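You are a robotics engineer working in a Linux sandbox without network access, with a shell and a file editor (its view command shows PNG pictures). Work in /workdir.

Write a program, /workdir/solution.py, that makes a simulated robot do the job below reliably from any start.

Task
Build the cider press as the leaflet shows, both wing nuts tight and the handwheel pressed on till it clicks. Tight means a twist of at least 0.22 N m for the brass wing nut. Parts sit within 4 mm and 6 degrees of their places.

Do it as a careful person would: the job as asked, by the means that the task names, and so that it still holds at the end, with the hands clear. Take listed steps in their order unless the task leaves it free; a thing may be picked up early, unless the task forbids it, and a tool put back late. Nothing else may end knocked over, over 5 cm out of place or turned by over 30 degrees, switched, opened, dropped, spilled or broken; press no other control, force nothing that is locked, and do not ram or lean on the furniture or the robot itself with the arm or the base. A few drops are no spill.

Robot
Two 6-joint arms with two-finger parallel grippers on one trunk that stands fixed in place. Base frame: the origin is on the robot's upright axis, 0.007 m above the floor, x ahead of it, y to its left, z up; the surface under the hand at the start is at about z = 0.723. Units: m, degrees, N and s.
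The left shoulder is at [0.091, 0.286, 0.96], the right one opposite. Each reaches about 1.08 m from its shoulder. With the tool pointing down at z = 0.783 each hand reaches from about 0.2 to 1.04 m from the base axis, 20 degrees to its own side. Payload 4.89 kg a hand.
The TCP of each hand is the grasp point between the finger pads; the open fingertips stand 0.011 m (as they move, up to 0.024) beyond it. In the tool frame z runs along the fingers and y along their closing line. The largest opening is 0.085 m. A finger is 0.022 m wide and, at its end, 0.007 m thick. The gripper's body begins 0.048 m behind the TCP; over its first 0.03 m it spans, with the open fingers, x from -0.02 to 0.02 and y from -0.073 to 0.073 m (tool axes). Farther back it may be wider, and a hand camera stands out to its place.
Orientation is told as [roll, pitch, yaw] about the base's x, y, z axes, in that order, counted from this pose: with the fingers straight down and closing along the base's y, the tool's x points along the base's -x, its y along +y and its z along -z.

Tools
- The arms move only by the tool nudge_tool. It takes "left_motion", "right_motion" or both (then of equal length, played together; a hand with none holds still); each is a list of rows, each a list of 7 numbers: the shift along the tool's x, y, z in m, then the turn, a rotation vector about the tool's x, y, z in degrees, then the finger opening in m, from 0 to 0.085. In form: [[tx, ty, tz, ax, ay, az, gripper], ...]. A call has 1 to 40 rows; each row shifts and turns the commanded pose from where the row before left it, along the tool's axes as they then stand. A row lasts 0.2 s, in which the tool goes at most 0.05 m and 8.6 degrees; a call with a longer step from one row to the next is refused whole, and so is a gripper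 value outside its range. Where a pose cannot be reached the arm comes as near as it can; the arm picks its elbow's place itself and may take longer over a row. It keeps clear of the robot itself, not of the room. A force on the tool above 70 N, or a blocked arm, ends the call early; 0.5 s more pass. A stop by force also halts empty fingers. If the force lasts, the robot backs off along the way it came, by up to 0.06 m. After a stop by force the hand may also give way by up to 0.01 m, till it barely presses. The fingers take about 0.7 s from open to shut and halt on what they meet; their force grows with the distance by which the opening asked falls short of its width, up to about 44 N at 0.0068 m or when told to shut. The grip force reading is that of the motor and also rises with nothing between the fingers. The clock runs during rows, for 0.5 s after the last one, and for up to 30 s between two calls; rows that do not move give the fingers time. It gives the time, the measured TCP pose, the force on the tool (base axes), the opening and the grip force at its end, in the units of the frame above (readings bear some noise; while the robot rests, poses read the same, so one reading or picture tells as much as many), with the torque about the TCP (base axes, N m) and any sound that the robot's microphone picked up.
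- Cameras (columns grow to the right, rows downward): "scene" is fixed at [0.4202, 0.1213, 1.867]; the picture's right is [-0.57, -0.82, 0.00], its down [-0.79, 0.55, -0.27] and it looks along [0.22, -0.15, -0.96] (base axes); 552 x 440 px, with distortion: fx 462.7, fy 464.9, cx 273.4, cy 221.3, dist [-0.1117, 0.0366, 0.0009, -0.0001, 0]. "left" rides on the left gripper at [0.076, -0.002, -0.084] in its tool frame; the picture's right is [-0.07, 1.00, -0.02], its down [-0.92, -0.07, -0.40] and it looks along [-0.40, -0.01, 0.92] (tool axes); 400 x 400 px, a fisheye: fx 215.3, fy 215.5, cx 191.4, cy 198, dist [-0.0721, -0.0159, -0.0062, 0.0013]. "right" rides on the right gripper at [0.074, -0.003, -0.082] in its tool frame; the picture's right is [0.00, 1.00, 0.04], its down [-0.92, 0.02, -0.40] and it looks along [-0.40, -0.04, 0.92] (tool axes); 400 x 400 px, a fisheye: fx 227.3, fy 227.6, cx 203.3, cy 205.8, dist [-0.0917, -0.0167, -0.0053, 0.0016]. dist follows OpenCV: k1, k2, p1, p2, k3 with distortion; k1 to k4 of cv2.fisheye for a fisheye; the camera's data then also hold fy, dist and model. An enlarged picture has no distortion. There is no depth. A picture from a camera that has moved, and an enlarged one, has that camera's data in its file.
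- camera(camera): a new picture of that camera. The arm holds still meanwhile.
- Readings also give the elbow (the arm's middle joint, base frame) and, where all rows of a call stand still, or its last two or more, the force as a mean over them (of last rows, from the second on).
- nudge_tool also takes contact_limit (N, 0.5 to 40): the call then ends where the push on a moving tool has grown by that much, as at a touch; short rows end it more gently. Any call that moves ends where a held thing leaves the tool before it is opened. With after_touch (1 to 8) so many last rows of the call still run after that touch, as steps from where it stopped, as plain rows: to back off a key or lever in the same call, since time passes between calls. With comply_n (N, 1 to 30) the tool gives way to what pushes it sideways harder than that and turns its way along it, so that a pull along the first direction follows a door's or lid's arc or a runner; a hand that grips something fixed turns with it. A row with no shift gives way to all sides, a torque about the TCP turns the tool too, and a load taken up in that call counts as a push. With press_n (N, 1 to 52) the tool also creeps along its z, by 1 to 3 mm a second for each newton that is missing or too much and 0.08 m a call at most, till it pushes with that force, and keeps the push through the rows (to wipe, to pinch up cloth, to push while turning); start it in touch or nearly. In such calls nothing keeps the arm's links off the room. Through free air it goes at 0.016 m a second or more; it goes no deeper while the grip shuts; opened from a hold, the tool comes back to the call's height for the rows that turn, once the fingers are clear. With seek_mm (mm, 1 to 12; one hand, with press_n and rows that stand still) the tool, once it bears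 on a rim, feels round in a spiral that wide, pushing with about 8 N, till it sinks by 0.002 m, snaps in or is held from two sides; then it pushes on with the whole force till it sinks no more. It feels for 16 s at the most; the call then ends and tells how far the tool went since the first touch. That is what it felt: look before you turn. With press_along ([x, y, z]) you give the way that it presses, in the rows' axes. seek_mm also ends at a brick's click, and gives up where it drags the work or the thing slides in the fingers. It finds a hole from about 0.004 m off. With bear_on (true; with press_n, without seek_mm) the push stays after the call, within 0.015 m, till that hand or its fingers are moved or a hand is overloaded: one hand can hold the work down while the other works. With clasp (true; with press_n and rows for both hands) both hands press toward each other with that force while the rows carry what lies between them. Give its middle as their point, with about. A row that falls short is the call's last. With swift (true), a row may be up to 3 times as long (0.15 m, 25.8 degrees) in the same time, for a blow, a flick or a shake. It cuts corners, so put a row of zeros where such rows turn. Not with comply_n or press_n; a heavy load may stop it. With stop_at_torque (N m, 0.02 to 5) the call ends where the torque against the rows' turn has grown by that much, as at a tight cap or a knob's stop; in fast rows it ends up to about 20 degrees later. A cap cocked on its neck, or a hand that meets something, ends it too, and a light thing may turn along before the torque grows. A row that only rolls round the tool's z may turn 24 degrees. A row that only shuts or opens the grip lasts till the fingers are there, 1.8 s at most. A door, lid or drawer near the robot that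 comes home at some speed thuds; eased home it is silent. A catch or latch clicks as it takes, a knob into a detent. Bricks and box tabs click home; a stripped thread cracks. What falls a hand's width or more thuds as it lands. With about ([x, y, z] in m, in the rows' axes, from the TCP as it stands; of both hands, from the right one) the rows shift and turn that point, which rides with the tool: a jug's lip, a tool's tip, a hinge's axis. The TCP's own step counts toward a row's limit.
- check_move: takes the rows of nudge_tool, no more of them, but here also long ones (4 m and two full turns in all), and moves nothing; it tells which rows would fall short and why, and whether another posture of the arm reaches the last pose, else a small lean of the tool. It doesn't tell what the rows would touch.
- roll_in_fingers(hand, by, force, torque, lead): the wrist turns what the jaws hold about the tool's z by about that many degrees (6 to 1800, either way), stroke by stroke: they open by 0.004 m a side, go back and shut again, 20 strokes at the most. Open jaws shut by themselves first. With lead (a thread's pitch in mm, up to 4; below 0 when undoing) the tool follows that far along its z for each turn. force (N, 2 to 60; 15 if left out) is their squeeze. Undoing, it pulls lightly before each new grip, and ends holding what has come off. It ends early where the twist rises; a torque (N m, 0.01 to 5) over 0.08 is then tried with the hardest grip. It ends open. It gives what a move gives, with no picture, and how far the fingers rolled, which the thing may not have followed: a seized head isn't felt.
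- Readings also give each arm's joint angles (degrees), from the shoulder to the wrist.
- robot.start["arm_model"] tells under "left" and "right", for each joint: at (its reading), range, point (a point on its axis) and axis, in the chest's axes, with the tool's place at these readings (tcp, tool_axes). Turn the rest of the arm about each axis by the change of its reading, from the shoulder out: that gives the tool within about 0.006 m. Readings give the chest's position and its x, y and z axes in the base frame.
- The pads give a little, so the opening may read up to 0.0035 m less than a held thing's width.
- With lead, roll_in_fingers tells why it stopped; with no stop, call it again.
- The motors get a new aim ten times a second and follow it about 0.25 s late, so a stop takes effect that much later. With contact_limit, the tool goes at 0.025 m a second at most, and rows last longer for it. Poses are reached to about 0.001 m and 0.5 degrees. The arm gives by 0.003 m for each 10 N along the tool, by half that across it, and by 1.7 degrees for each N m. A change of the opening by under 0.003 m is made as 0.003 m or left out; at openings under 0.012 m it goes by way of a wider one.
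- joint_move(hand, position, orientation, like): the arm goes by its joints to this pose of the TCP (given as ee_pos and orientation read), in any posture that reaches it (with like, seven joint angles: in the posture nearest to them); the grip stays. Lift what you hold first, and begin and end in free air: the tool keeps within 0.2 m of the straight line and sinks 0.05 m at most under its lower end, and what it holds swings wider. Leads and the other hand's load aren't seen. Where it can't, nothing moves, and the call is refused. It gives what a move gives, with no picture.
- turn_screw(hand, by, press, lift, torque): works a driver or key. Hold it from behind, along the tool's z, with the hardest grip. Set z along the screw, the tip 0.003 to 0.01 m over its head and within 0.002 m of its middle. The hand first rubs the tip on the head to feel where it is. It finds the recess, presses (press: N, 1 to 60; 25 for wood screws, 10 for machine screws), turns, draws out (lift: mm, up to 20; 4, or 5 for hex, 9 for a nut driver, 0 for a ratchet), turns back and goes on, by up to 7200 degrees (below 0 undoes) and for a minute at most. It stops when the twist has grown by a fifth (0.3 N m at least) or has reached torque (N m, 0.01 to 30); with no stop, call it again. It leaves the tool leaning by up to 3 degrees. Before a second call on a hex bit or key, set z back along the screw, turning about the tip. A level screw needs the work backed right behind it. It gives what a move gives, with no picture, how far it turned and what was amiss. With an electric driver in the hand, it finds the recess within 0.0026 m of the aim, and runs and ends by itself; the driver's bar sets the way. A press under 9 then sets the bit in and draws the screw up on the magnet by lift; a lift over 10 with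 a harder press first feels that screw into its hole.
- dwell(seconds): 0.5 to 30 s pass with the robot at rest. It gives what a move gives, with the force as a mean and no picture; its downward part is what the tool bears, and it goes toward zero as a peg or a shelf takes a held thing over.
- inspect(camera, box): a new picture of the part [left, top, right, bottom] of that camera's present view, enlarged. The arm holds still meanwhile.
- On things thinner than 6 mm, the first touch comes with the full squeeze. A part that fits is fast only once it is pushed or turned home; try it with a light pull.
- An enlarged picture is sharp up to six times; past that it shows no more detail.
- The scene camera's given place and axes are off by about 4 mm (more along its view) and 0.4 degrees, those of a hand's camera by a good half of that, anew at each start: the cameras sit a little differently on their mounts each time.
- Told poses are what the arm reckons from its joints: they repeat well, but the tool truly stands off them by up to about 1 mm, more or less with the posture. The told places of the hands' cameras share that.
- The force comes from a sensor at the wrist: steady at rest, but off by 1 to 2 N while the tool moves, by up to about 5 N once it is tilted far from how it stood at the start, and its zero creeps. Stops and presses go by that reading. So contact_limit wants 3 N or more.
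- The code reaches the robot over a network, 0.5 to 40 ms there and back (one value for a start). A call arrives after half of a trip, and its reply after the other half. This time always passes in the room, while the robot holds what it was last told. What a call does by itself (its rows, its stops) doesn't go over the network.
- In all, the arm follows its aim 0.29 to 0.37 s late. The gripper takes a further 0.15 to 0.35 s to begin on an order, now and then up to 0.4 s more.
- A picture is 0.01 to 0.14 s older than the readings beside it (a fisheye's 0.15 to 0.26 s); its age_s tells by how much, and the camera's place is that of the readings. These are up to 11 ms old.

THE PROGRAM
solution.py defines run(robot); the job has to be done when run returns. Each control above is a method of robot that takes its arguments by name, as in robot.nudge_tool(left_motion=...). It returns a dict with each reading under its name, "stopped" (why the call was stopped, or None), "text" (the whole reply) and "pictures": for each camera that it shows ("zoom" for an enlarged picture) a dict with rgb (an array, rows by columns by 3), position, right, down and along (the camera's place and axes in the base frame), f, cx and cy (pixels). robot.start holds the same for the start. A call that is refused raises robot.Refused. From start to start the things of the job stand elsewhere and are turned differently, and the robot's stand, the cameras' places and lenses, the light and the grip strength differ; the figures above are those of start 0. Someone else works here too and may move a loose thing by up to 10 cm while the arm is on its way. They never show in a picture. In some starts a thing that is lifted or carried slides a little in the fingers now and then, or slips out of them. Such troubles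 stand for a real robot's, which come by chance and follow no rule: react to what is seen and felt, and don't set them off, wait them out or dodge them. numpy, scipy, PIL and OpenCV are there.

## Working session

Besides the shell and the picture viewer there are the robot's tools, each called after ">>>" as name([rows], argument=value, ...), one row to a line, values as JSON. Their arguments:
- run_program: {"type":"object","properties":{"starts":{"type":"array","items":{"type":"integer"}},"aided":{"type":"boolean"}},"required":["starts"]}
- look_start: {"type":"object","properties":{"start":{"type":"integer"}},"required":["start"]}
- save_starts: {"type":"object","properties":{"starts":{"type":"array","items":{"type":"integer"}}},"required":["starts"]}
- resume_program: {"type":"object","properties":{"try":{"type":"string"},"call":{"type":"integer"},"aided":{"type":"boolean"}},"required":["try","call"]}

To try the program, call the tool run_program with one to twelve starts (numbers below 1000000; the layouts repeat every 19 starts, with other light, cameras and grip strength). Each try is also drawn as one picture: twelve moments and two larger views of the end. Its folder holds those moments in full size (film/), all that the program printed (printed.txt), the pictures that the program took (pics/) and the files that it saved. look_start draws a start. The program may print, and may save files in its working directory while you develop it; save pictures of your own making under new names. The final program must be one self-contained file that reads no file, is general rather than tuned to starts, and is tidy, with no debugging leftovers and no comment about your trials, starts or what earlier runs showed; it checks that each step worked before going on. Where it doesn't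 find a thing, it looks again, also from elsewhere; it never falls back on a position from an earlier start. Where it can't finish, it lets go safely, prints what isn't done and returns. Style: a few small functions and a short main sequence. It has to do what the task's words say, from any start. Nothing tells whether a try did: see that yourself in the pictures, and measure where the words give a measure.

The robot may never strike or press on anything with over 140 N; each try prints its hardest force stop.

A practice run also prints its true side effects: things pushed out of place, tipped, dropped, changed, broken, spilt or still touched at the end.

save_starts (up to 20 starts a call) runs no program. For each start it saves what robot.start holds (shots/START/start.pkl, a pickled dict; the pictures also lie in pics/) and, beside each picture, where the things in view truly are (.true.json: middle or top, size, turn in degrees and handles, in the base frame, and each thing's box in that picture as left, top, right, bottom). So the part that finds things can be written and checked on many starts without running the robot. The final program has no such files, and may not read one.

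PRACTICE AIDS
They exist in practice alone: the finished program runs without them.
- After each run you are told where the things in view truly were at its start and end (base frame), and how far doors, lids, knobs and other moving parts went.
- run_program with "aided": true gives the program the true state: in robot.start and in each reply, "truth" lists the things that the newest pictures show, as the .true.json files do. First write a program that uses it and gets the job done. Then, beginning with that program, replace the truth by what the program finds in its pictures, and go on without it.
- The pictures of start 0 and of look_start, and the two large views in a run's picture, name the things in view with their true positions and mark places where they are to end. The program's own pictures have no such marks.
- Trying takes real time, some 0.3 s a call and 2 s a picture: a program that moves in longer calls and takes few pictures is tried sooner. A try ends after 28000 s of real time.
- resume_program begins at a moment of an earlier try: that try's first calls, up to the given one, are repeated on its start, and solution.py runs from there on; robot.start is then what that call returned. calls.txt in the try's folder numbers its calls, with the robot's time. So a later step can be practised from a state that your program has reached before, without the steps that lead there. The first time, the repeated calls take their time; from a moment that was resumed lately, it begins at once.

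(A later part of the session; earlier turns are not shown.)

View /workdir/v/m.png

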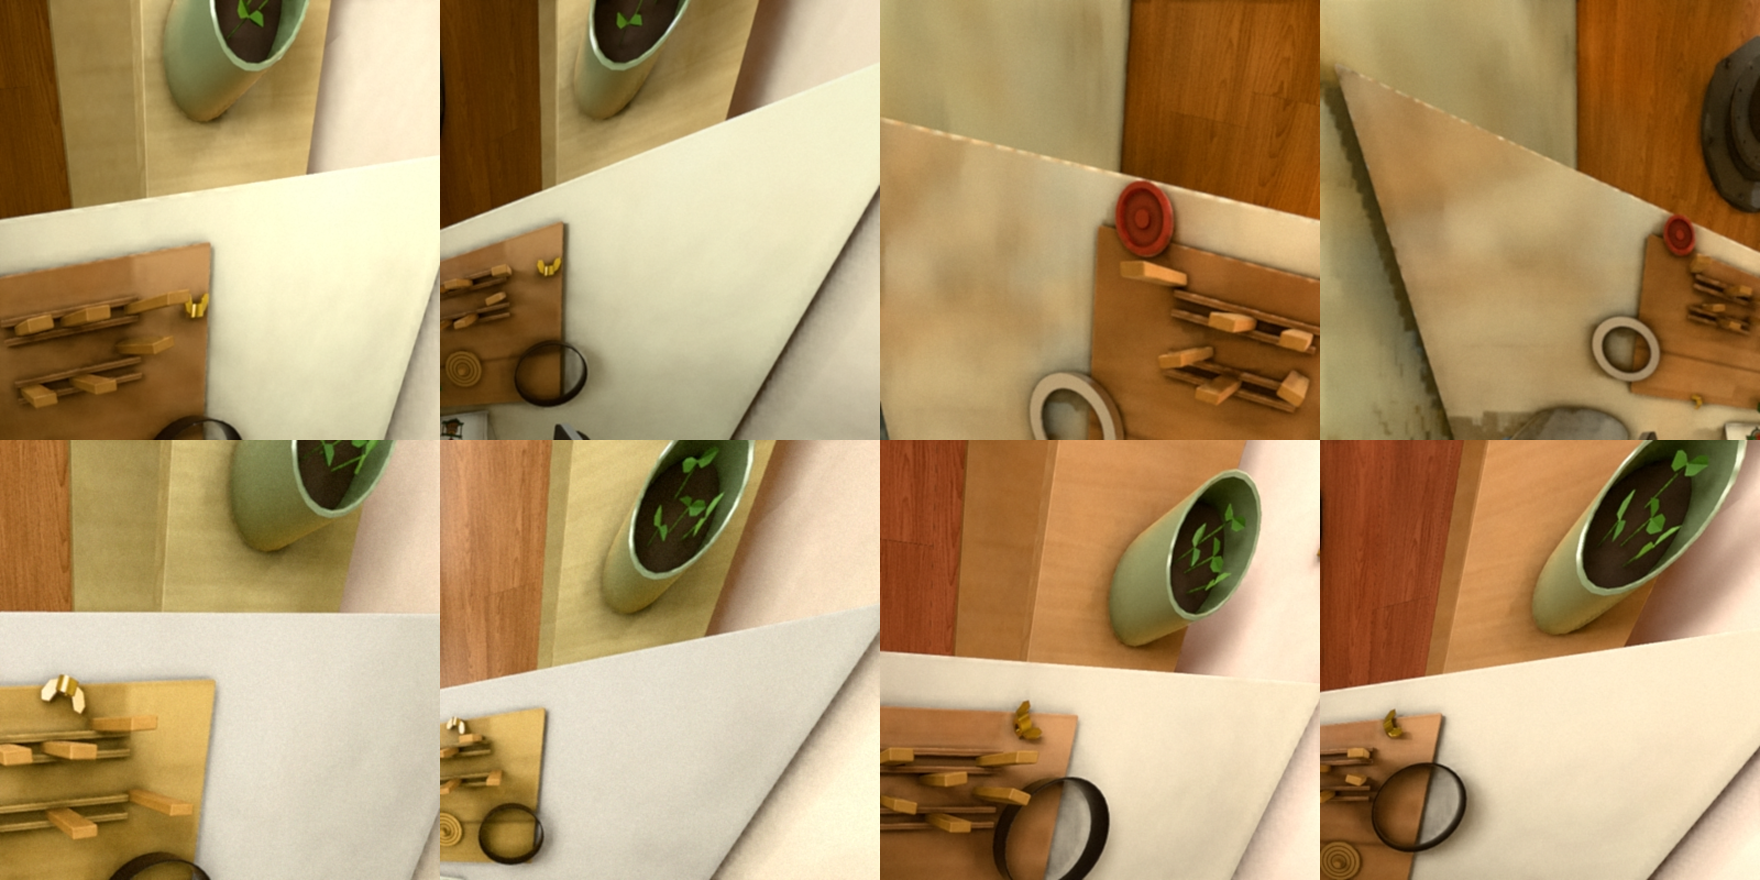

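```bash
cd /workdir && ls && cat build.sh && wc -l src/*
```

```text
__pycache__
build.sh
cal0.pkl
cal7.pkl
cal7.py
dbg.py
dev.py
e1.py
e2.py
e3.py
e4.py
e5.py
e6.py
e7.py
ec.py
last.py
meas.py
mk.sh
mont.py
pics
runs
shots
solution.py
src
start0
t1.py
t10.py
t2.py
t3.py
t4.py
t5.py
t6.py
t7.py
t8.py
t9.py
truth.pkl
v
xfit.py
xlib.py
#!/bin/bash
cd /workdir; cat src/[0-8]*.py "$@" > solution.py; python3 -m py_compile solution.py
   76 src/10_geometry.py
  160 src/20_vision.py
  125 src/25_shapes.py
  123 src/30_arm.py
   90 src/40_press.py
   92 src/50_parts.py
   45 src/55_find.py
  711 total
```

```bash
cd /workdir && cat src/10_geometry.py src/20_vision.py src/25_shapes.py
```

```text
"""Builds the cider press of the leaflet. Lengths are in mm, angles in degrees, poses are 4 x 4 matrices."""
from collections import namedtuple
from copy import copy
from functools import lru_cache
from itertools import product

import cv2
import numpy as np
from numpy.linalg import inv, norm
from scipy.optimize import linear_sum_assignment
from scipy.spatial.transform import Rotation


# ---------------------------------------------------------------- geometry

X, Y, Z = np.eye(3)


def unit(v):
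    return v / (norm(v, axis=-1, keepdims=True) + 1e-12)


def shift(v):
    pose = np.eye(4)
    pose[:3, 3] = v
    return pose


def turn(rotation_vector):
    pose = np.eye(4)
    pose[:3, :3] = cv2.Rodrigues(np.radians(np.asarray(rotation_vector, float)))[0]
    return pose


def twist(v):
    """The pose of a shift (first three numbers) and a rotation vector (last three)."""
    return shift(v[:3]) @ turn(v[3:6])


def untwist(pose):
    return np.r_[pose[:3, 3], Rotation.from_matrix(pose[:3, :3]).as_rotvec(degrees=True)]


def frame(origin, z, x):
    """The pose with this z axis whose x axis is as near to x as can be."""
    pose = shift(origin)
    y = unit(np.cross(z, x))
    pose[:3, :3] = np.c_[np.cross(y, unit(z)), y, unit(z)]
    return pose


def apply(pose, points):
    return np.asarray(points, float) @ pose[:3, :3].T + pose[:3, 3]


def polar(degrees):
    a = np.radians(degrees)
    return np.stack([np.cos(a), np.sin(a), 0 * a], -1)


def heading(v):
    return np.degrees(np.arctan2(v[..., 1], v[..., 0]))


def dot(a, b):
    return (a * b).sum(-1)


def angle(a, b):
    return np.degrees(np.arccos(np.clip(dot(unit(a), unit(b)), -1, 1)))


def spaced(a, b, gap):
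    return np.linspace(a, b, int(np.ceil(norm(np.subtract(b, a)) / gap)) + 1)


# ---------------------------------------------------------------- pictures
# An outline is an array with one row for each point on an edge: the point, the edge's direction, and
# 1 where the left side of the edge is known to be the brighter one (else 0).

def line(a, b, count, bright_left=0):
    a, b = np.asarray(a, float), np.asarray(b, float)
    along = (np.arange(count)[:, None] + 1) / (count + 1)
    return np.c_[a + along * (b - a), np.tile(unit(b - a), (count, 1)), np.full(count, bright_left)]


def circle(radius, z, count, bright_inside=0, start=0, span=360):
    a = start + (np.arange(count) + 0.5) * span / count
    way = -1 if bright_inside < 0 else 1
    return np.c_[radius * polar(a) + z * Z, way * polar(a + 90), np.full(count, abs(bright_inside))]


def moved(pose, outline):
    return np.c_[apply(pose, outline[:, :3]), outline[:, 3:6] @ pose[:3, :3].T, outline[:, 6]]


def scaled(scale, outline):
    return outline * [scale, scale, scale, 1, 1, 1, 1]


class View:
    """A picture with its camera; fix corrects the told pose of the camera."""

    def __init__(self, picture, fix=np.eye(4)):
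        self.lens = picture
        self.pose = frame(1000 * np.array(picture["position"]), picture["along"], picture["right"]) @ fix
        self.eye = self.pose[:3, 3]
        self.rgb = cv2.GaussianBlur(np.asarray(picture["rgb"], np.float32), (0, 0), 0.8)
        self.clear = np.ones(self.rgb.shape[:2], np.float32)

    def project(self, points):
        return project(self.lens, self.pose, points)

    def sample(self, image, pixels):
        return cv2.remap(image, pixels.astype(np.float32), None, cv2.INTER_LINEAR)

    def share(self, points):
        """The share of these points that is in sight."""
        return self.sample(self.clear, self.project(points)[None]).mean()

    def match(self, outline, reach):
        """For each point, the best edge within reach (mm): its pixel, normal and contrast, and if it is in sight."""
        pixels = self.project(outline[:, :3])
        along = unit(self.project(outline[:, :3] + 0.1 * outline[:, 3:6]) - pixels)
        left = along[:, ::-1] * [1, -1]
        reach = np.maximum(reach * self.lens["f"] / norm(outline[:, :3] - self.eye, axis=1), 1.5)[:, None]
        steps = np.arange(-np.ceil(reach.max()) - 1, np.ceil(reach.max()) + 1.1, 0.5)
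        across = pixels[:, None] + steps[:, None] * left[:, None]
        profile = sum(self.sample(self.rgb, across + k * along[:, None]) for k in (-3, -1, 1, 3)) / 4
        slope, steps = profile[:, 2:] - profile[:, :-2], steps[2:-2]
        slope = norm(slope, axis=2) * np.where((outline[:, 6:] > 0) & (slope.sum(2) < 0), 0, 1)
        before, peak, after = slope[:, :-2], slope[:, 1:-1], slope[:, 2:]
        contrast = peak * (peak >= before) * (peak >= after) * (abs(steps) <= reach)
        contrast = contrast / (norm(profile[:, 2:-2], axis=2) + 30)
        best = np.arange(len(pixels)), np.argmax(np.sqrt(contrast) * np.exp(-0.5 * (steps / reach) ** 2), 1)
        fine = 0.25 * (before - after)[best] / np.minimum((before - 2 * peak + after)[best], -1e-6)
        offset = steps[best[1]] + np.clip(fine, -0.25, 0.25)
        in_sight = self.sample(self.clear, across).min(1) > 0.99
        return pixels + offset[:, None] * left, left, contrast[best] * in_sight, in_sight


def project(lens, pose, points):
    x, y, z = np.moveaxis((points - pose[:3, 3]) @ pose[:3, :3], -1, 0)
    if lens.get("model") == "fisheye":
        off_axis = np.arctan2(np.hypot(x, y), z)
        gain = off_axis * np.polyval([*lens["dist"][::-1], 1], off_axis ** 2) / (np.hypot(x, y) + 1e-9)
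        x, y = x * gain, y * gain
    else:
        x, y = x / np.maximum(z, 1), y / np.maximum(z, 1)
        if lens.get("model") == "radial":
            k1, k2, p1, p2, k3 = lens["dist"]
            r2 = np.minimum(x * x + y * y, 1.5)
            gain = np.polyval([k3, k2, k1, 1], r2) + 2 * (p1 * y + p2 * x)
            x, y = x * gain + p2 * r2, y * gain + p1 * r2
    return np.stack([lens["f"] * x + lens["cx"], lens.get("fy", lens["f"]) * y + lens["cy"]], -1)


def fit(views, outline_of, spread, reaches, start=None):
    """Finds the numbers x (near zero, within about spread) that lay outline_of(x, view) on the pictures' edges.

    Returns x and, for each view, the share of the outline in sight that lies on an edge."""
    spread = np.asarray(spread, float)
    free = np.flatnonzero(spread)
    x = np.zeros(len(spread)) if start is None else np.array(start, float)
    for reach in reaches:
        slopes, misses, trust = [], [], []
        for view in views:
            outline = outline_of(x, view)
            found, normal, contrast, _ = view.match(outline, reach)
            normal = normal * norm(outline[:, :3] - view.eye, axis=1)[:, None] / view.lens["f"]
            here = view.project(outline[:, :3])
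            nearby = [view.project(outline_of(x + 0.001 * step, view)[:, :3]) for step in np.diag(spread)[free]]
            slopes.append(((np.array(nearby) - here) * normal).sum(2).T / 0.001)
            misses.append(((found - here) * normal).sum(1))
            trust.append(np.clip(contrast / 0.03, 0, 1) ** 2)
        slopes, misses, trust = np.vstack(slopes), np.concatenate(misses), np.concatenate(trust)
        step = np.zeros(len(free))
        for tolerance in reach * np.array([1, 0.5, 0.3, 0.2, 0.2]):
            weight = trust / (1 + ((misses - slopes @ step) / tolerance) ** 2) ** 2 / (0.3 + tolerance) ** 2
            weighted = slopes.T * weight
            step = np.linalg.solve(weighted @ slopes + np.eye(len(free)), weighted @ misses - x[free] / spread[free])
        x[free] += step * spread[free]
    return x, [support(view, outline_of(x, view)) for view in views]


def support(view, outline, tolerance=0.5):
    found, _, contrast, in_sight = view.match(outline, 2 * tolerance)
    pixel = norm(outline[:, :3] - view.eye, axis=1) / view.lens["f"]
    near = norm(found - view.project(outline[:, :3]), axis=1) * pixel < np.maximum(tolerance, 0.8 * pixel)
    return (near * np.clip(contrast / 0.01 - 0.8, 0, 1)).sum() / max(in_sight.sum(), min(25, len(outline)))


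def ground(centre, half, step):
    """A level grid of points; rows run along x and columns along y."""
    u, v = np.meshgrid(*[np.arange(-h, h + 0.1, step) for h in np.broadcast_to(half, 2)], indexing="ij")
    return centre + np.stack([u, v, 0 * u], -1)


def edge_field(view, grid):
    """The picture's edges on a level grid, as cosine and sine of twice their direction, faint ones weighing less."""
    pixels = view.project(grid)
    rgb = cv2.GaussianBlur(view.sample(view.rgb, pixels), (0, 0), 0.8)
    du, dv = np.gradient(rgb, axis=(0, 1)) / (norm(rgb, axis=2, keepdims=True) + 30)
    field = np.stack([dot(dv, dv) - dot(du, du), -2 * dot(du, dv)])
    in_sight = cv2.erode(view.sample(view.clear, pixels), np.ones((7, 7))) > 0.99
    return (field / (norm(field, axis=0) + 0.008 ** 2) * in_sight).astype(np.float32)


def scan(view, grid, outline, yaws, count=1, apart=10):
    """The best poses on the grid for this outline, taken as flat: (score, pose)."""
    step, field, scores = norm(grid[1, 0] - grid[0, 0]), edge_field(view, grid), []
    for yaw in yaws:
        turned = moved(turn(yaw * Z), outline)
        cells = np.rint(turned[:, :2] / step).astype(int)
        half = abs(cells).max()
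        stencil = np.zeros((2, 2 * half + 1, 2 * half + 1), np.float32)
        for layer, value in zip(stencil, (turned[:, 3] ** 2 - turned[:, 4] ** 2, 2 * turned[:, 3] * turned[:, 4])):
            np.add.at(layer, tuple((cells + half).T), value / (turned[:, 3:5] ** 2).sum())
        scores.append(sum(cv2.filter2D(f, -1, s, borderType=cv2.BORDER_CONSTANT) for f, s in zip(field, stencil)))
    scores = np.array(scores)
    return [(score, shift(grid[i, j]) @ turn(yaws[scores[:, i, j].argmax()] * Z))
            for score, (i, j) in peaks(scores.max(0), count, apart / step)]


def peaks(scores, count, apart):
    scores = scores.copy()
    for _ in range(count):
        cell = np.unravel_index(scores.argmax(), scores.shape)
        yield scores[cell], cell
        cv2.circle(scores, (int(cell[1]), int(cell[0])), int(apart), -9, -1)


def green(rgb):
    return (rgb[..., 1] - np.maximum(rgb[..., 0], rgb[..., 2]) > 0.12 * (rgb[..., 1] + 10)).astype(np.float32)


# ---------------------------------------------------------------- shapes

class Tube:
    """An upright cylinder, hollow if inner is more than 0."""

    def __init__(self, inner, outer, low, high, y=0):
        self.inner, self.outer, self.low, self.high, self.axis = inner, outer, low, high, y * Y
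        self.edges = np.vstack([circle(r, z, int(12 + 0.7 * r)) for r in (inner, outer) if r for z in (low, high)])
        rings = product(spaced(inner, outer, 10), spaced(low, high, 8))
        self.cloud = self.axis + np.vstack([circle(r, z, int(r) + 2)[:, :3] for r, z in rings])

    def gap(self, points):
        radius, z = np.hypot(points[..., 0], points[..., 1] - self.axis[1]), points[..., 2]
        return np.max([(self.inner or -self.outer) - radius, radius - self.outer, self.low - z, z - self.high], 0)

    def outline(self, eye):
        eye, edges = eye - self.axis, [self.edges]
        if self.high - self.low >= 8 and norm(eye[:2]) > self.outer + 0.2 * abs(eye[2] - self.high):
            half = np.degrees(np.arccos(self.outer / norm(eye[:2])))
            flanks = self.outer * polar(heading(eye) + np.array([half, -half]))
            edges += [line(p + self.low * Z, p + self.high * Z, 6) for p in flanks]
        return moved(shift(self.axis), np.vstack(edges))


class Slab:
    """A convex polygon in x and z (corners anticlockwise) that reaches from one y to another."""

    def __init__(self, corners, ys):
        corners = np.insert(np.array(corners, float), 1, 0, axis=1)
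        following = np.roll(corners, -1, axis=0)
        outward = unit(np.cross(Y, following - corners))
        self.normals, self.levels = np.vstack([outward, Y, -Y]), np.r_[(corners * outward).sum(1), max(ys), -min(ys)]
        ends = [(a + y * Y, b + y * Y) for a, b in zip(corners, following) for y in ys]
        ends += [(a + ys[0] * Y, a + ys[1] * Y) for a in corners]
        self.edges = np.vstack([line(a, b, int(1.7 * norm(b - a) ** 0.5)) for a, b in ends])
        self.cloud = np.vstack([spaced(a, b, 4) for a, b in ends])

    def gap(self, points):
        return (self.normals @ points.T - self.levels[:, None]).max(0)

    def outline(self, eye):
        return self.edges


def box(xs, ys, zs):
    return Slab([(xs[0], zs[0]), (xs[1], zs[0]), (xs[1], zs[1]), (xs[0], zs[1])], ys)


class Shape:
    """Solids with their edges, further marks on them, and bulk (solids whose edges aren't known well)."""

    def __init__(self, scale, solids, marks=(), bulk=()):
        self.scale, self.solids, self.marks, self.body = scale, solids, list(marks), solids + list(bulk)
        self.points = scale * np.vstack([solid.cloud for solid in self.body])
        self.centre, self.half = (self.points.min(0) + self.points.max(0)) / 2, np.ptp(self.points, axis=0) / 2
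        self.pose, self.support = np.eye(4), 0

    def at(self, pose):
        placed = copy(self)
        placed.pose, placed.support = pose, 0
        return placed

    @property
    def cloud(self):
        return apply(self.pose, self.points)

    @property
    def middle(self):
        return apply(self.pose, self.centre)

    def gap(self, points, far=30):
        """About how far each point is outside the shape (below 0: inside), up to far."""
        gaps, local = np.full(points.shape[:-1], float(far)), apply(inv(self.pose), points)
        near = (abs(local - self.centre) < self.half + far).all(-1)
        if near.any():
            local = local[near] / self.scale
            gaps[near] = np.minimum(self.scale * np.min([solid.gap(local) for solid in self.body], 0), far)
        return gaps

    def outline(self, view, others=()):
        """The edges that neither the shape itself nor the others hide from this view."""
        eye = apply(inv(self.pose), view.eye) / self.scale
        edges = moved(self.pose, scaled(self.scale, np.vstack([s.outline(eye) for s in self.solids] + self.marks)))
        rays = edges[:, None, :3] + np.r_[0.5:8:1, 9:200:2.5][:, None] * unit(view.eye - edges[:, None, :3])
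        seen = self.gap(rays, 0).min(1) >= 0
        for other in others:
            seen[seen] = other.gap(rays[seen, 3:], 1).min(1) > 0.5
        return edges[seen]

    def refined(self, views, spread, reaches, others=(), pivot=None):
        """The shape, fitted to the views by shifts and turns in the pivot's axes."""
        pivot = shift(self.middle) if pivot is None else pivot
        found, x = self, np.zeros(6)
        for stage in (reaches, (1.2, 0.8)):
            outlines = {view: moved(inv(pivot @ twist(x)), found.outline(view, others)) for view in views}
            useful = [view for view in views if len(outlines[view])]
            if not useful:
                return self.at(self.pose)
            x, shares = fit(useful, lambda x, view: moved(pivot @ twist(x), outlines[view]), spread, stage, x)
            found = self.at(pivot @ twist(x) @ inv(pivot) @ self.pose)
            found.support = np.average(shares, weights=[len(outlines[v]) * v.share(found.cloud) + 1 for v in useful])
        return found


def register(view, fixed, others):
    """Shifts the view's camera to where it sees the fixed things in their known places; returns the shift."""
    outline = np.vstack([thing.outline(view, [o for o in fixed + others if o is not thing]) for thing in fixed])
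    error, _ = fit([view], lambda x, v: moved(shift(-x), outline), [1.5] * 3, (3, 2, 1.2, 0.8))
    view.pose[:3, 3] += error
    return error


@lru_cache(None)
def hand(opening):
    """The gripper with its camera and the wrist, in the tool's frame."""
    tip, pad = tip_depth(opening), opening / 2
    finger = [(11, (pad, pad + 7), (tip - 38, tip)), (11, (pad + 5, pad + 13.5), (tip - 45, tip - 6)),
              (15, (pad + 5, pad + 33), (tip - 62, tip - 42))]
    return Shape(1, [box((-x, x), side * np.array(ys), zs) for x, ys, zs in finger for side in (1, -1)] + [
        box((-20, 20), (-70, 70), (-90, -47)), box((-57, -30), (-17, 17), (-127, -77)), Tube(0, 43, -285, -88)])


CAMERA = Shape(1, [box((36, 99), (-18, 18), (-128, -78))])
```

```bash
cd /workdir && cat src/30_arm.py src/40_press.py src/50_parts.py src/55_find.py
```

```text
# ---------------------------------------------------------------- arms

DOWN = turn(180 * Y)
OPEN = 85
STRETCH = 811


class Trouble(Exception):
    pass


def tip_depth(opening):
    """How far the fingertips stand beyond the TCP."""
    return np.sqrt(57.15 ** 2 - (opening / 2 - 5.7) ** 2) - 33


class Arm:
    def __init__(self, robot, name):
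        self.robot, self.name = robot, name
        self.side = 1 if name == "left" else -1
        self.shoulder = np.array([60, 420 * self.side, 960])
        self.read(robot.start)
        self.aim, self.opening = self.at, min(self.width, OPEN)
        self.lens = robot.start["pictures"][name]
        self.mount, self.fix = inv(self.at) @ View(self.lens).pose, np.eye(4)

    def read(self, reply):
        self.reply = reply
        self.at = shift(1000 * np.array(reply[self.name + "_ee_pos"]))
        self.at[:3, :3] = Rotation.from_euler("xyz", reply[self.name + "_orientation"], degrees=True).as_matrix()
        self.at = self.at @ DOWN
        self.force = np.array(reply[self.name + "_wrist_force"])
        self.torque = np.array(reply[self.name + "_wrist_torque"])
        self.width = 1000 * reply[self.name + "_width"]

    def wrist(self, point, z):
        """The last wrist joint, the direction in which the wrist reaches it, and the normal of the arm's plane."""
        joint = point - 242 * z
        out = joint - self.shoulder
        plane = polar(heading(out) + self.side * np.degrees(np.arcsin(min(134 / norm(out[:2]), 1))) + 90)
        return joint, unit(np.cross(z, plane)), plane

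    def stretch(self, pose):
        """The distance from the shoulder to the end of the forearm."""
        joint, outward, plane = self.wrist(pose[:3, 3], pose[:3, 2])
        return norm(np.cross(joint - 100 * outward - self.shoulder, plane))

    def posed(self, point, z, spin):
        return frame(point, z, -self.wrist(point, z)[1]) @ turn(spin * Z)

    def spin(self, pose):
        """The angle of the last joint."""
        return heading((inv(self.posed(pose[:3, 3], pose[:3, 2], 0)) @ pose)[:3, 0])

    def drawn_in(self, pose):
        """The pose, shifted toward the shoulder as far as needed to be within reach."""
        inward = unit((self.shoulder - pose[:3, 3]) * [1, 1, 0])
        return next((p for p in (shift(d * inward) @ pose for d in range(0, 500, 5)) if self.stretch(p) < STRETCH), pose)

    def path(self, start, goal, pace):
        """Poses, a row apart, on a straight way that keeps the last joint within its range."""
        ends = np.array([np.r_[pose[:3, 3], pose[:3, 2], self.spin(pose)] for pose in (start, goal)])
        for count in range(int(norm(ends[1, :3] - ends[0, :3]) / pace) + 1, 1000):
            steps = np.linspace(*ends, count + 1)
            poses = [self.posed(s[:3], unit(s[3:6]), s[6]) for s in steps]
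            if all(np.trace(a[:3, :3].T @ b[:3, :3]) > 1 + 2 * polar(8.3)[0] for a, b in zip(poses, poses[1:])):
                return poses[1:]

    def play(self, poses, **options):
        """Plays one row for each pose; returns why it was stopped, or None."""
        for first in range(0, len(poses), 40):
            batch = poses[first:first + 40]
            steps = [untwist(inv(a) @ b) for a, b in zip([self.aim] + batch, batch)]
            rows = [np.r_[step[:3] / 1000, step[3:], self.opening / 1000].tolist() for step in steps]
            self.read(self.robot.nudge_tool(**{self.name + "_motion": rows}, **options))
            self.aim = self.commanded(batch[-1])
            if self.reply["stopped"]:
                return self.reply["stopped"]

    def commanded(self, asked):
        """The pose from which the robot will count the next row."""
        if "row's line" in (self.reply["stopped"] or ""):
            way = unit(asked[:3, 3] - self.aim[:3, 3])
            return shift(way * (way @ (self.at - asked)[:3, 3])) @ asked
        miss = untwist(inv(asked) @ self.at)
        if self.reply["stopped"] or norm(miss[:3]) > 1.2 or norm(miss[3:]) > 0.5:
            return self.at
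        return asked @ twist(0.3 * miss)

    def move(self, *goals, pace=45, rest=1, **options):
        poses = [self.aim]
        for goal in goals:
            poses += self.path(poses[-1], goal, pace)
        return self.play(poses[1:] + poses[-1:] * rest, **options)

    def grip(self, opening):
        self.opening = float(np.clip(opening, 0, OPEN))
        self.play([self.aim] * 2)

    def look(self, points, margin=5):
        """An enlarged view of these points from where the hand is."""
        return zoom(self.robot, self.name, self.lens, self.at @ self.mount @ self.fix, self.fix, points, margin)

    def viewpoint(self, target, distance, slant=0, aside=0, spin=0):
        """A pose from which the camera sees the target clear of the fingers; slanted more where reach is short."""
        for slant in range(slant, 70, 2):
            pose = turn(heading(target - self.shoulder) * Z) @ turn([aside, -slant, 0]) @ turn(spin * Z)
            eye = target + distance * pose[:3, 2]
            pose = shift(eye) @ pose @ turn(10 * Y) @ DOWN @ shift(-self.mount[:3, 3])
            if self.stretch(pose) < STRETCH - 10:
                break
        return pose


def zoom(robot, camera, lens, pose, fix, points, margin):
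    pixels = project(lens, pose, points)
    pad = margin * lens["f"] / norm(points[0] - pose[:3, 3])
    size = np.array(np.shape(lens["rgb"])[1::-1])
    low = np.clip(pixels.min(0) - pad, 0, size - 30)
    high = np.clip(pixels.max(0) + pad, low + 30, size)
    return View(robot.inspect(camera=camera, box=np.r_[low, high].tolist())["pictures"]["zoom"], fix)


# ---------------------------------------------------------------- the press's base
# Sizes are those of a press with 100 mm staves; the press at hand is larger or smaller by its scale.
# The base's frame lies on the board under the ring's middle, with y toward the left post.

TRAY_FLOOR, RING_TOP, POST_OUT, POST_SHOULDER, POST_TIP = 18, 37, 109.5, 157, 183


def ring_outline():
    """The top edges of the twelve pockets and of the tray round them."""
    inner, near, far, outer, half = 46.3, 50.1, 60.4, 63.8, 10.8
    edges = [((outer, -17), (outer, 17), 4), ((inner, 12), (inner, -12), 4), ((near, -half), (near, half), 4),
             ((far, half), (far, -half), 4), ((near, half), (far, half), 2), ((far, -half), (near, -half), 2)]
    pocket = np.vstack([line([*a, 0], [*b, 0], count, 1) for a, b, count in edges])
    return np.vstack([moved(turn(a * Z), pocket) for a in range(15, 360, 30)] + [circle(77.3, -2.1, 48, -1)])


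def pad_outline():
    """The edges of the open fingers' pads, in the tool's frame."""
    one = np.vstack([line([11, 43.87, 7], [11, 43.87, -24], 10, 1), line([11, 48.94, -24], [11, 48.94, 2], 10, 1),
                     line([-8, 42.5, 11], [8, 42.5, 11], 10, 1), line([-11, 42.5, -22], [-11, 42.5, 7], 10, 1)])
    return np.vstack([one, one * [1, -1, 1, -1, 1, -1, 1]])


RING, PADS = ring_outline(), pad_outline()


def green_disc(views, grid):
    """Where the round green tray is on the grid."""
    step = norm(grid[1, 0] - grid[0, 0])
    radius = norm(ground(np.zeros(3), 96, step), axis=2)
    inside, around = radius < 80, (radius > 85) & (radius < 96)
    stencil = inside / inside.sum() - 0.4 * around / around.sum()
    scores = np.max([cv2.filter2D(green(v.sample(v.rgb, v.project(grid))), -1, stencil) for v in views], 0)
    score, cell = next(peaks(scores, 1, 1))
    if score < 0.5:
        raise Trouble("the press's base is not in sight")
    return grid[cell]


def survey_ring(arm, near, distance):
    """Corrects the hand camera's mount; returns the pose of the ring's top and the press's scale."""
    views = []
    for slant, aside, spin in ((35, 0, 0), (10, 25, 80), (10, -25, -80), (0, 0, 0)):
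        arm.move(arm.viewpoint(near, distance + slant + abs(aside), slant, aside, spin), rest=2)
        if not views:
            arm.fix = arm.fix @ mount_by_pads(arm.look(apply(arm.at, PADS[:, :3])), arm.at)
        views.insert(0, arm.look(near + 85 * polar(np.arange(0, 360, 30))))
    fix, ring, scale = calibrate(views, arm.look(apply(arm.at, PADS[:, :3])), arm.at, *rough_ring(views, near))
    arm.fix = arm.fix @ fix
    return ring, scale


def mount_by_pads(view, tool):
    outline_of = lambda x, v: moved(shift(-view.pose[:3, :3] @ x) @ tool, PADS)
    fits = [fit([view], outline_of, [3, 3, 3], (3, 2, 1.5, 1), start) for start in product((-4, 0, 4), repeat=3)]
    return shift(max(fits, key=lambda found: found[1])[0])


def rough_ring(views, near):
    """The ring as the first view shows it, at the depth and scale on which the other views agree."""
    near = green_disc(views[:1], ground(near, 120, 1.5))
    _, ring = scan(views[0], ground(near, 100, 1), RING, range(-15, 15, 2))[0]
    x, _ = fit(views[:1], lambda x, v: moved(ring @ twist(x), RING), [30, 30, 30, 0, 0, 30], (4, 3, 2, 1))
    ring = ring @ twist(x)
    ray = ring[:3, 3] - views[0].eye

    def agreement(scale):
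        outline = moved(shift(ray * (scale - 1)) @ ring, scaled(scale, RING))
        return sum(fit([view], lambda x, v: moved(shift(x), outline), [1, 1, 1], (2.5, 1))[1][0] for view in views[1:])

    scale = max(np.arange(0.9, 1.1, 0.008), key=agreement)
    return shift(ray * (scale - 1)) @ ring, scale


def calibrate(views, pads, tool, ring, scale):
    """Fits the error of the camera's mount, the ring's pose and the scale to the views of the ring and of the pads."""
    def outline_of(x, view):
        undo = view.pose @ inv(twist(x[:6])) @ inv(view.pose)
        if view is pads:
            return moved(undo @ tool @ twist(x[13:19]), PADS)
        wander = x[19:].reshape(-1, 3)[views.index(view)]
        return moved(undo @ shift(wander) @ ring @ twist(x[6:12]), scaled(scale + x[12], RING))

    spread = np.r_[[1] * 3, [0.25] * 3, 10, 10, 10, 0, 0, 5, 0.03, [0.1] * 3, [0.05] * 3, [0.25] * 12]
    x, shares = fit(views + [pads], outline_of, spread, (3, 2, 1.5, 1, 0.7))
    if min(shares) < 0.55:
        raise Trouble("the press's base can't be made out")
    return twist(x[:6]), ring @ twist(x[6:12]), scale + x[12]


# ---------------------------------------------------------------- the loose parts

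Grip = namedtuple("Grip", "pose width opening cost firm")
Rest = namedtuple("Rest", "pose level")
UPRIGHT, ON_SIDE, ON_EDGE, UPSIDE_DOWN = np.eye(4), turn(90 * X), turn(90 * Y), turn(180 * X)
ROUND, HALVES = [turn(a * Z) for a in range(0, 360, 15)], [UPRIGHT, turn(180 * Z)]
PAD_CORNERS = [(depth, aside) for depth in (2.5, 4, 6) for aside in (0, -4.5, 4.5, -7, 7, -8.5, 8.5)]


class Part(Shape):
    """A kind of part: the turns that leave it alike, how deep it goes into its seat, how it lies and is gripped."""

    def __init__(self, name, turns, entry, *shape):
        super().__init__(*shape)
        self.name, self.turns, self.entry = name, np.array(turns), entry * self.scale
        self.rests, self.grips = [], []

    def lies(self, orientation, level):
        """It may lie like this, with its plainest edges at this level."""
        low = apply(orientation, self.points)[:, 2].min()
        pose = shift(-apply(orientation, self.centre) * [1, 1, 0] - low * Z) @ orientation
        self.rests.append(Rest(pose, level * self.scale))
        return self

    def gripped(self, point, closing, width, places, leans, cost=0, firm=True):
        """It may be gripped at this point, at these places on the pads (from the tip, from the middle line)."""
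        width, across = width * self.scale, np.cross(closing, Z)
        contact = frame(self.scale * np.array(point), np.cross(across, closing), across)
        for (depth, aside), lean, flip, spare in product(places, leans, HALVES, (12, 7)):
            pose = contact @ turn(lean * Y) @ shift([aside, 0, tip_depth(width) - depth]) @ flip @ DOWN
            doubt = 12 / depth + 12 / (11 - abs(aside)) + 25 / spare
            self.grips.append(Grip(pose, width, width + spare, cost + doubt, firm))
        return self


def make_hoop(scale):
    part = Part("black foot hoop", ROUND, 19, scale, [Tube(68, 70.4, 0, 32.4)]).lies(UPRIGHT, 32)
    part.gripped((0, 69.2, 29), Y, 3, [(7.5, 0), (5.5, 0), (3.5, 0)], range(-20, 21, 10))
    return part.gripped((0, 69.2, 22), Y, 3, [(10, 0)], range(-50, 51, 10), firm=False)


def make_plate(scale):
    grooves = [circle(r, 6, int(r)) for r in (15.55, 17.55, 25, 27.05, 34.55, 36.5)]
    part = Part("drain plate", ROUND, 19, scale, [Tube(0, 44.7, 0, 6), Tube(0, 7.5, 6, 25.3)], grooves)
    return part.lies(UPRIGHT, 6).gripped((0, 0, 19), Y, 15, [(10, 0), (7, 0), (4, 0)], range(-50, 51, 10))


def make_stave(scale):
    turns = HALVES + [shift(100 * scale * Z) @ UPSIDE_DOWN @ half for half in HALVES]
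    part = Part("oak stave", turns, 19, scale, [box((-10.3, 10.3), (-4.6, 4.6), (0.2, 99.8))])
    part.lies(UPRIGHT, 100).lies(ON_SIDE, 9).lies(ON_EDGE, 21)
    for closing, width, cost in ((Y, 9.6, 0), (X, 21, 2)):
        part.gripped((0, 0, 88), closing, width, [(21, 0), (8, 0)], range(-40, 41, 10), cost)
        part.gripped((0, 0, 97), closing, width, [(2.5, 0)], [0], cost)
        for height in (85, 65):
            part.gripped((0, 0, height), closing, width, PAD_CORNERS, (-90, -60, -45, 45, 60, 90), cost + 100 / height)
    return part


def make_top_hoop(scale):
    part = Part("steel top hoop", ROUND, 13.4, scale, [Tube(62.8, 65.6, 0, 16.1), Tube(49.3, 65.6, 13.4, 16.1)])
    return part.lies(UPRIGHT, 16).gripped((0, 57, 14.7), Y, 16.8, [(10.7, 0), (7, 0)], range(-50, 51, 10))


def make_beam(scale):
    solids = [box((-123.5, 123.5), (-13.3, 13.3), (31.2, 45.7)), Tube(0, 44, 0, 8), Tube(0, 7.5, 70, 77),
              Tube(0, 4.3, 77, 88)]
    holes = [moved(shift(x * X), circle(4.5, 45.7, 14)) for x in (-POST_OUT, POST_OUT)]
    part = Part("screw beam", HALVES, 26, scale, solids, holes, [Tube(0, 13, 45.7, 55), Tube(0, 5.5, 8, 70)])
    part.lies(UPRIGHT, 46).gripped((0, 0, 40), Y, 26.6, [(10, 0)], range(-40, 41, 10))
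    for a in range(0, 180, 15):
        part.gripped((0, 0, 73.5), polar(a), 15, [(7, 0)], range(-50, 51, 5), firm=False)
    return part


def make_nut(scale):
    wing = [(8.5, 3), (15, 5.6), (20, 15.3), (18, 21), (11.5, 20.3), (6.3, 11)]
    solids = [Tube(4, 9, 0, 11), Slab(wing, (-2, 2)), Slab([(-x, z) for x, z in wing[::-1]], (-2, 2))]
    part = Part("wing nut", HALVES, 4.5, scale, solids).lies(UPRIGHT, 15).lies(ON_SIDE, 11)
    part.gripped((0, 0, 16), Y, 4, [(4, 0)], [0])
    for point, closing, width in (((0, 0, 15.3), X, 40), ((0, 0, 6), Y, 18), ((14.6, 0, 15.7), (0.882, 0, -0.471), 10.1),
                                  ((-14.6, 0, 15.7), (0.882, 0, 0.471), 10.1)):
        part.gripped(point, closing, width, PAD_CORNERS, range(-100, 101, 10), firm=False)
    return part


def make_wheel(scale):
    solids = [Tube(22, 27.5, 14, 25), Tube(0, 22, 14, 20), Tube(0, 6.8, 20, 24), Tube(0, 11, 0, 14)]
    part = Part("handwheel", ROUND, 9, scale, solids).lies(UPRIGHT, 24)
    return part.gripped((0, 0, 19.5), Y, 55, [(10, 0), (5, 0)], range(-60, 61, 10))


# ---------------------------------------------------------------- finding parts

Tile = namedtuple("Tile", "centre views")
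ABOVE = namedtuple("Camera", "eye")(2000 * Z)


def guesses(kind, rest, tiles, count):
    """Where the views of the tiles show something like the part lying this way: (score, part, view, tile)."""
    outline = kind.at(shift(-rest.level * Z) @ rest.pose).outline(ABOVE)
    outline = outline[abs(outline[:, 2]) < 8]
    size = norm(outline[:, :2], axis=1).max()
    step = 1 if size < 60 else 2
    alike = sum(angle(rest.pose[2, :3], rest.pose[2, :3] @ t[:3, :3]) < 1 for t in kind.turns)
    yaws = [0] if alike == len(ROUND) else np.arange(0, 360 / alike, np.degrees(3 * step / size))
    found = [(score, kind.at(pose @ shift(-rest.level * Z) @ rest.pose), view, tile)
             for tile in tiles for view in tile.views
             for score, pose in scan(view, ground(towards(tile.centre, view.eye, rest.level), 150, step),
                                     outline, yaws, count)]
    return sorted(found, key=lambda guess: -guess[0])[:count]


def towards(point, eye, rise):
    """The point that is this much higher on the line of sight."""
    return point + (eye - point) * rise / (eye - point)[2]


def in_depth(part, view, tile):
    """Moves a part that one view shows along its line of sight till the tile's other view shows it too."""
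    part = part.refined([view], [3, 3, 3, 4, 4, 10], (4, 3, 2))
    other = next(v for v in tile.views if v is not view)
    outline = part.outline(other)
    lifts = [shift(towards(part.middle, view.eye, rise) - part.middle) for rise in range(-16, 17, 2)]
    lift = max(lifts, key=lambda lift: support(other, moved(lift, outline), 1))
    return part.at(lift @ part.pose).refined(tile.views, [3, 3, 3, 8, 8, 8], (3, 2, 1.5))


def distinct(parts):
    """The best fitting parts that don't stand in each other."""
    kept = []
    for part in sorted(parts, key=lambda part: -part.support):
        if all(np.mean(other.gap(part.cloud) < 1.5) < 0.3 for other in kept):
            kept.append(part)
    return kept
```

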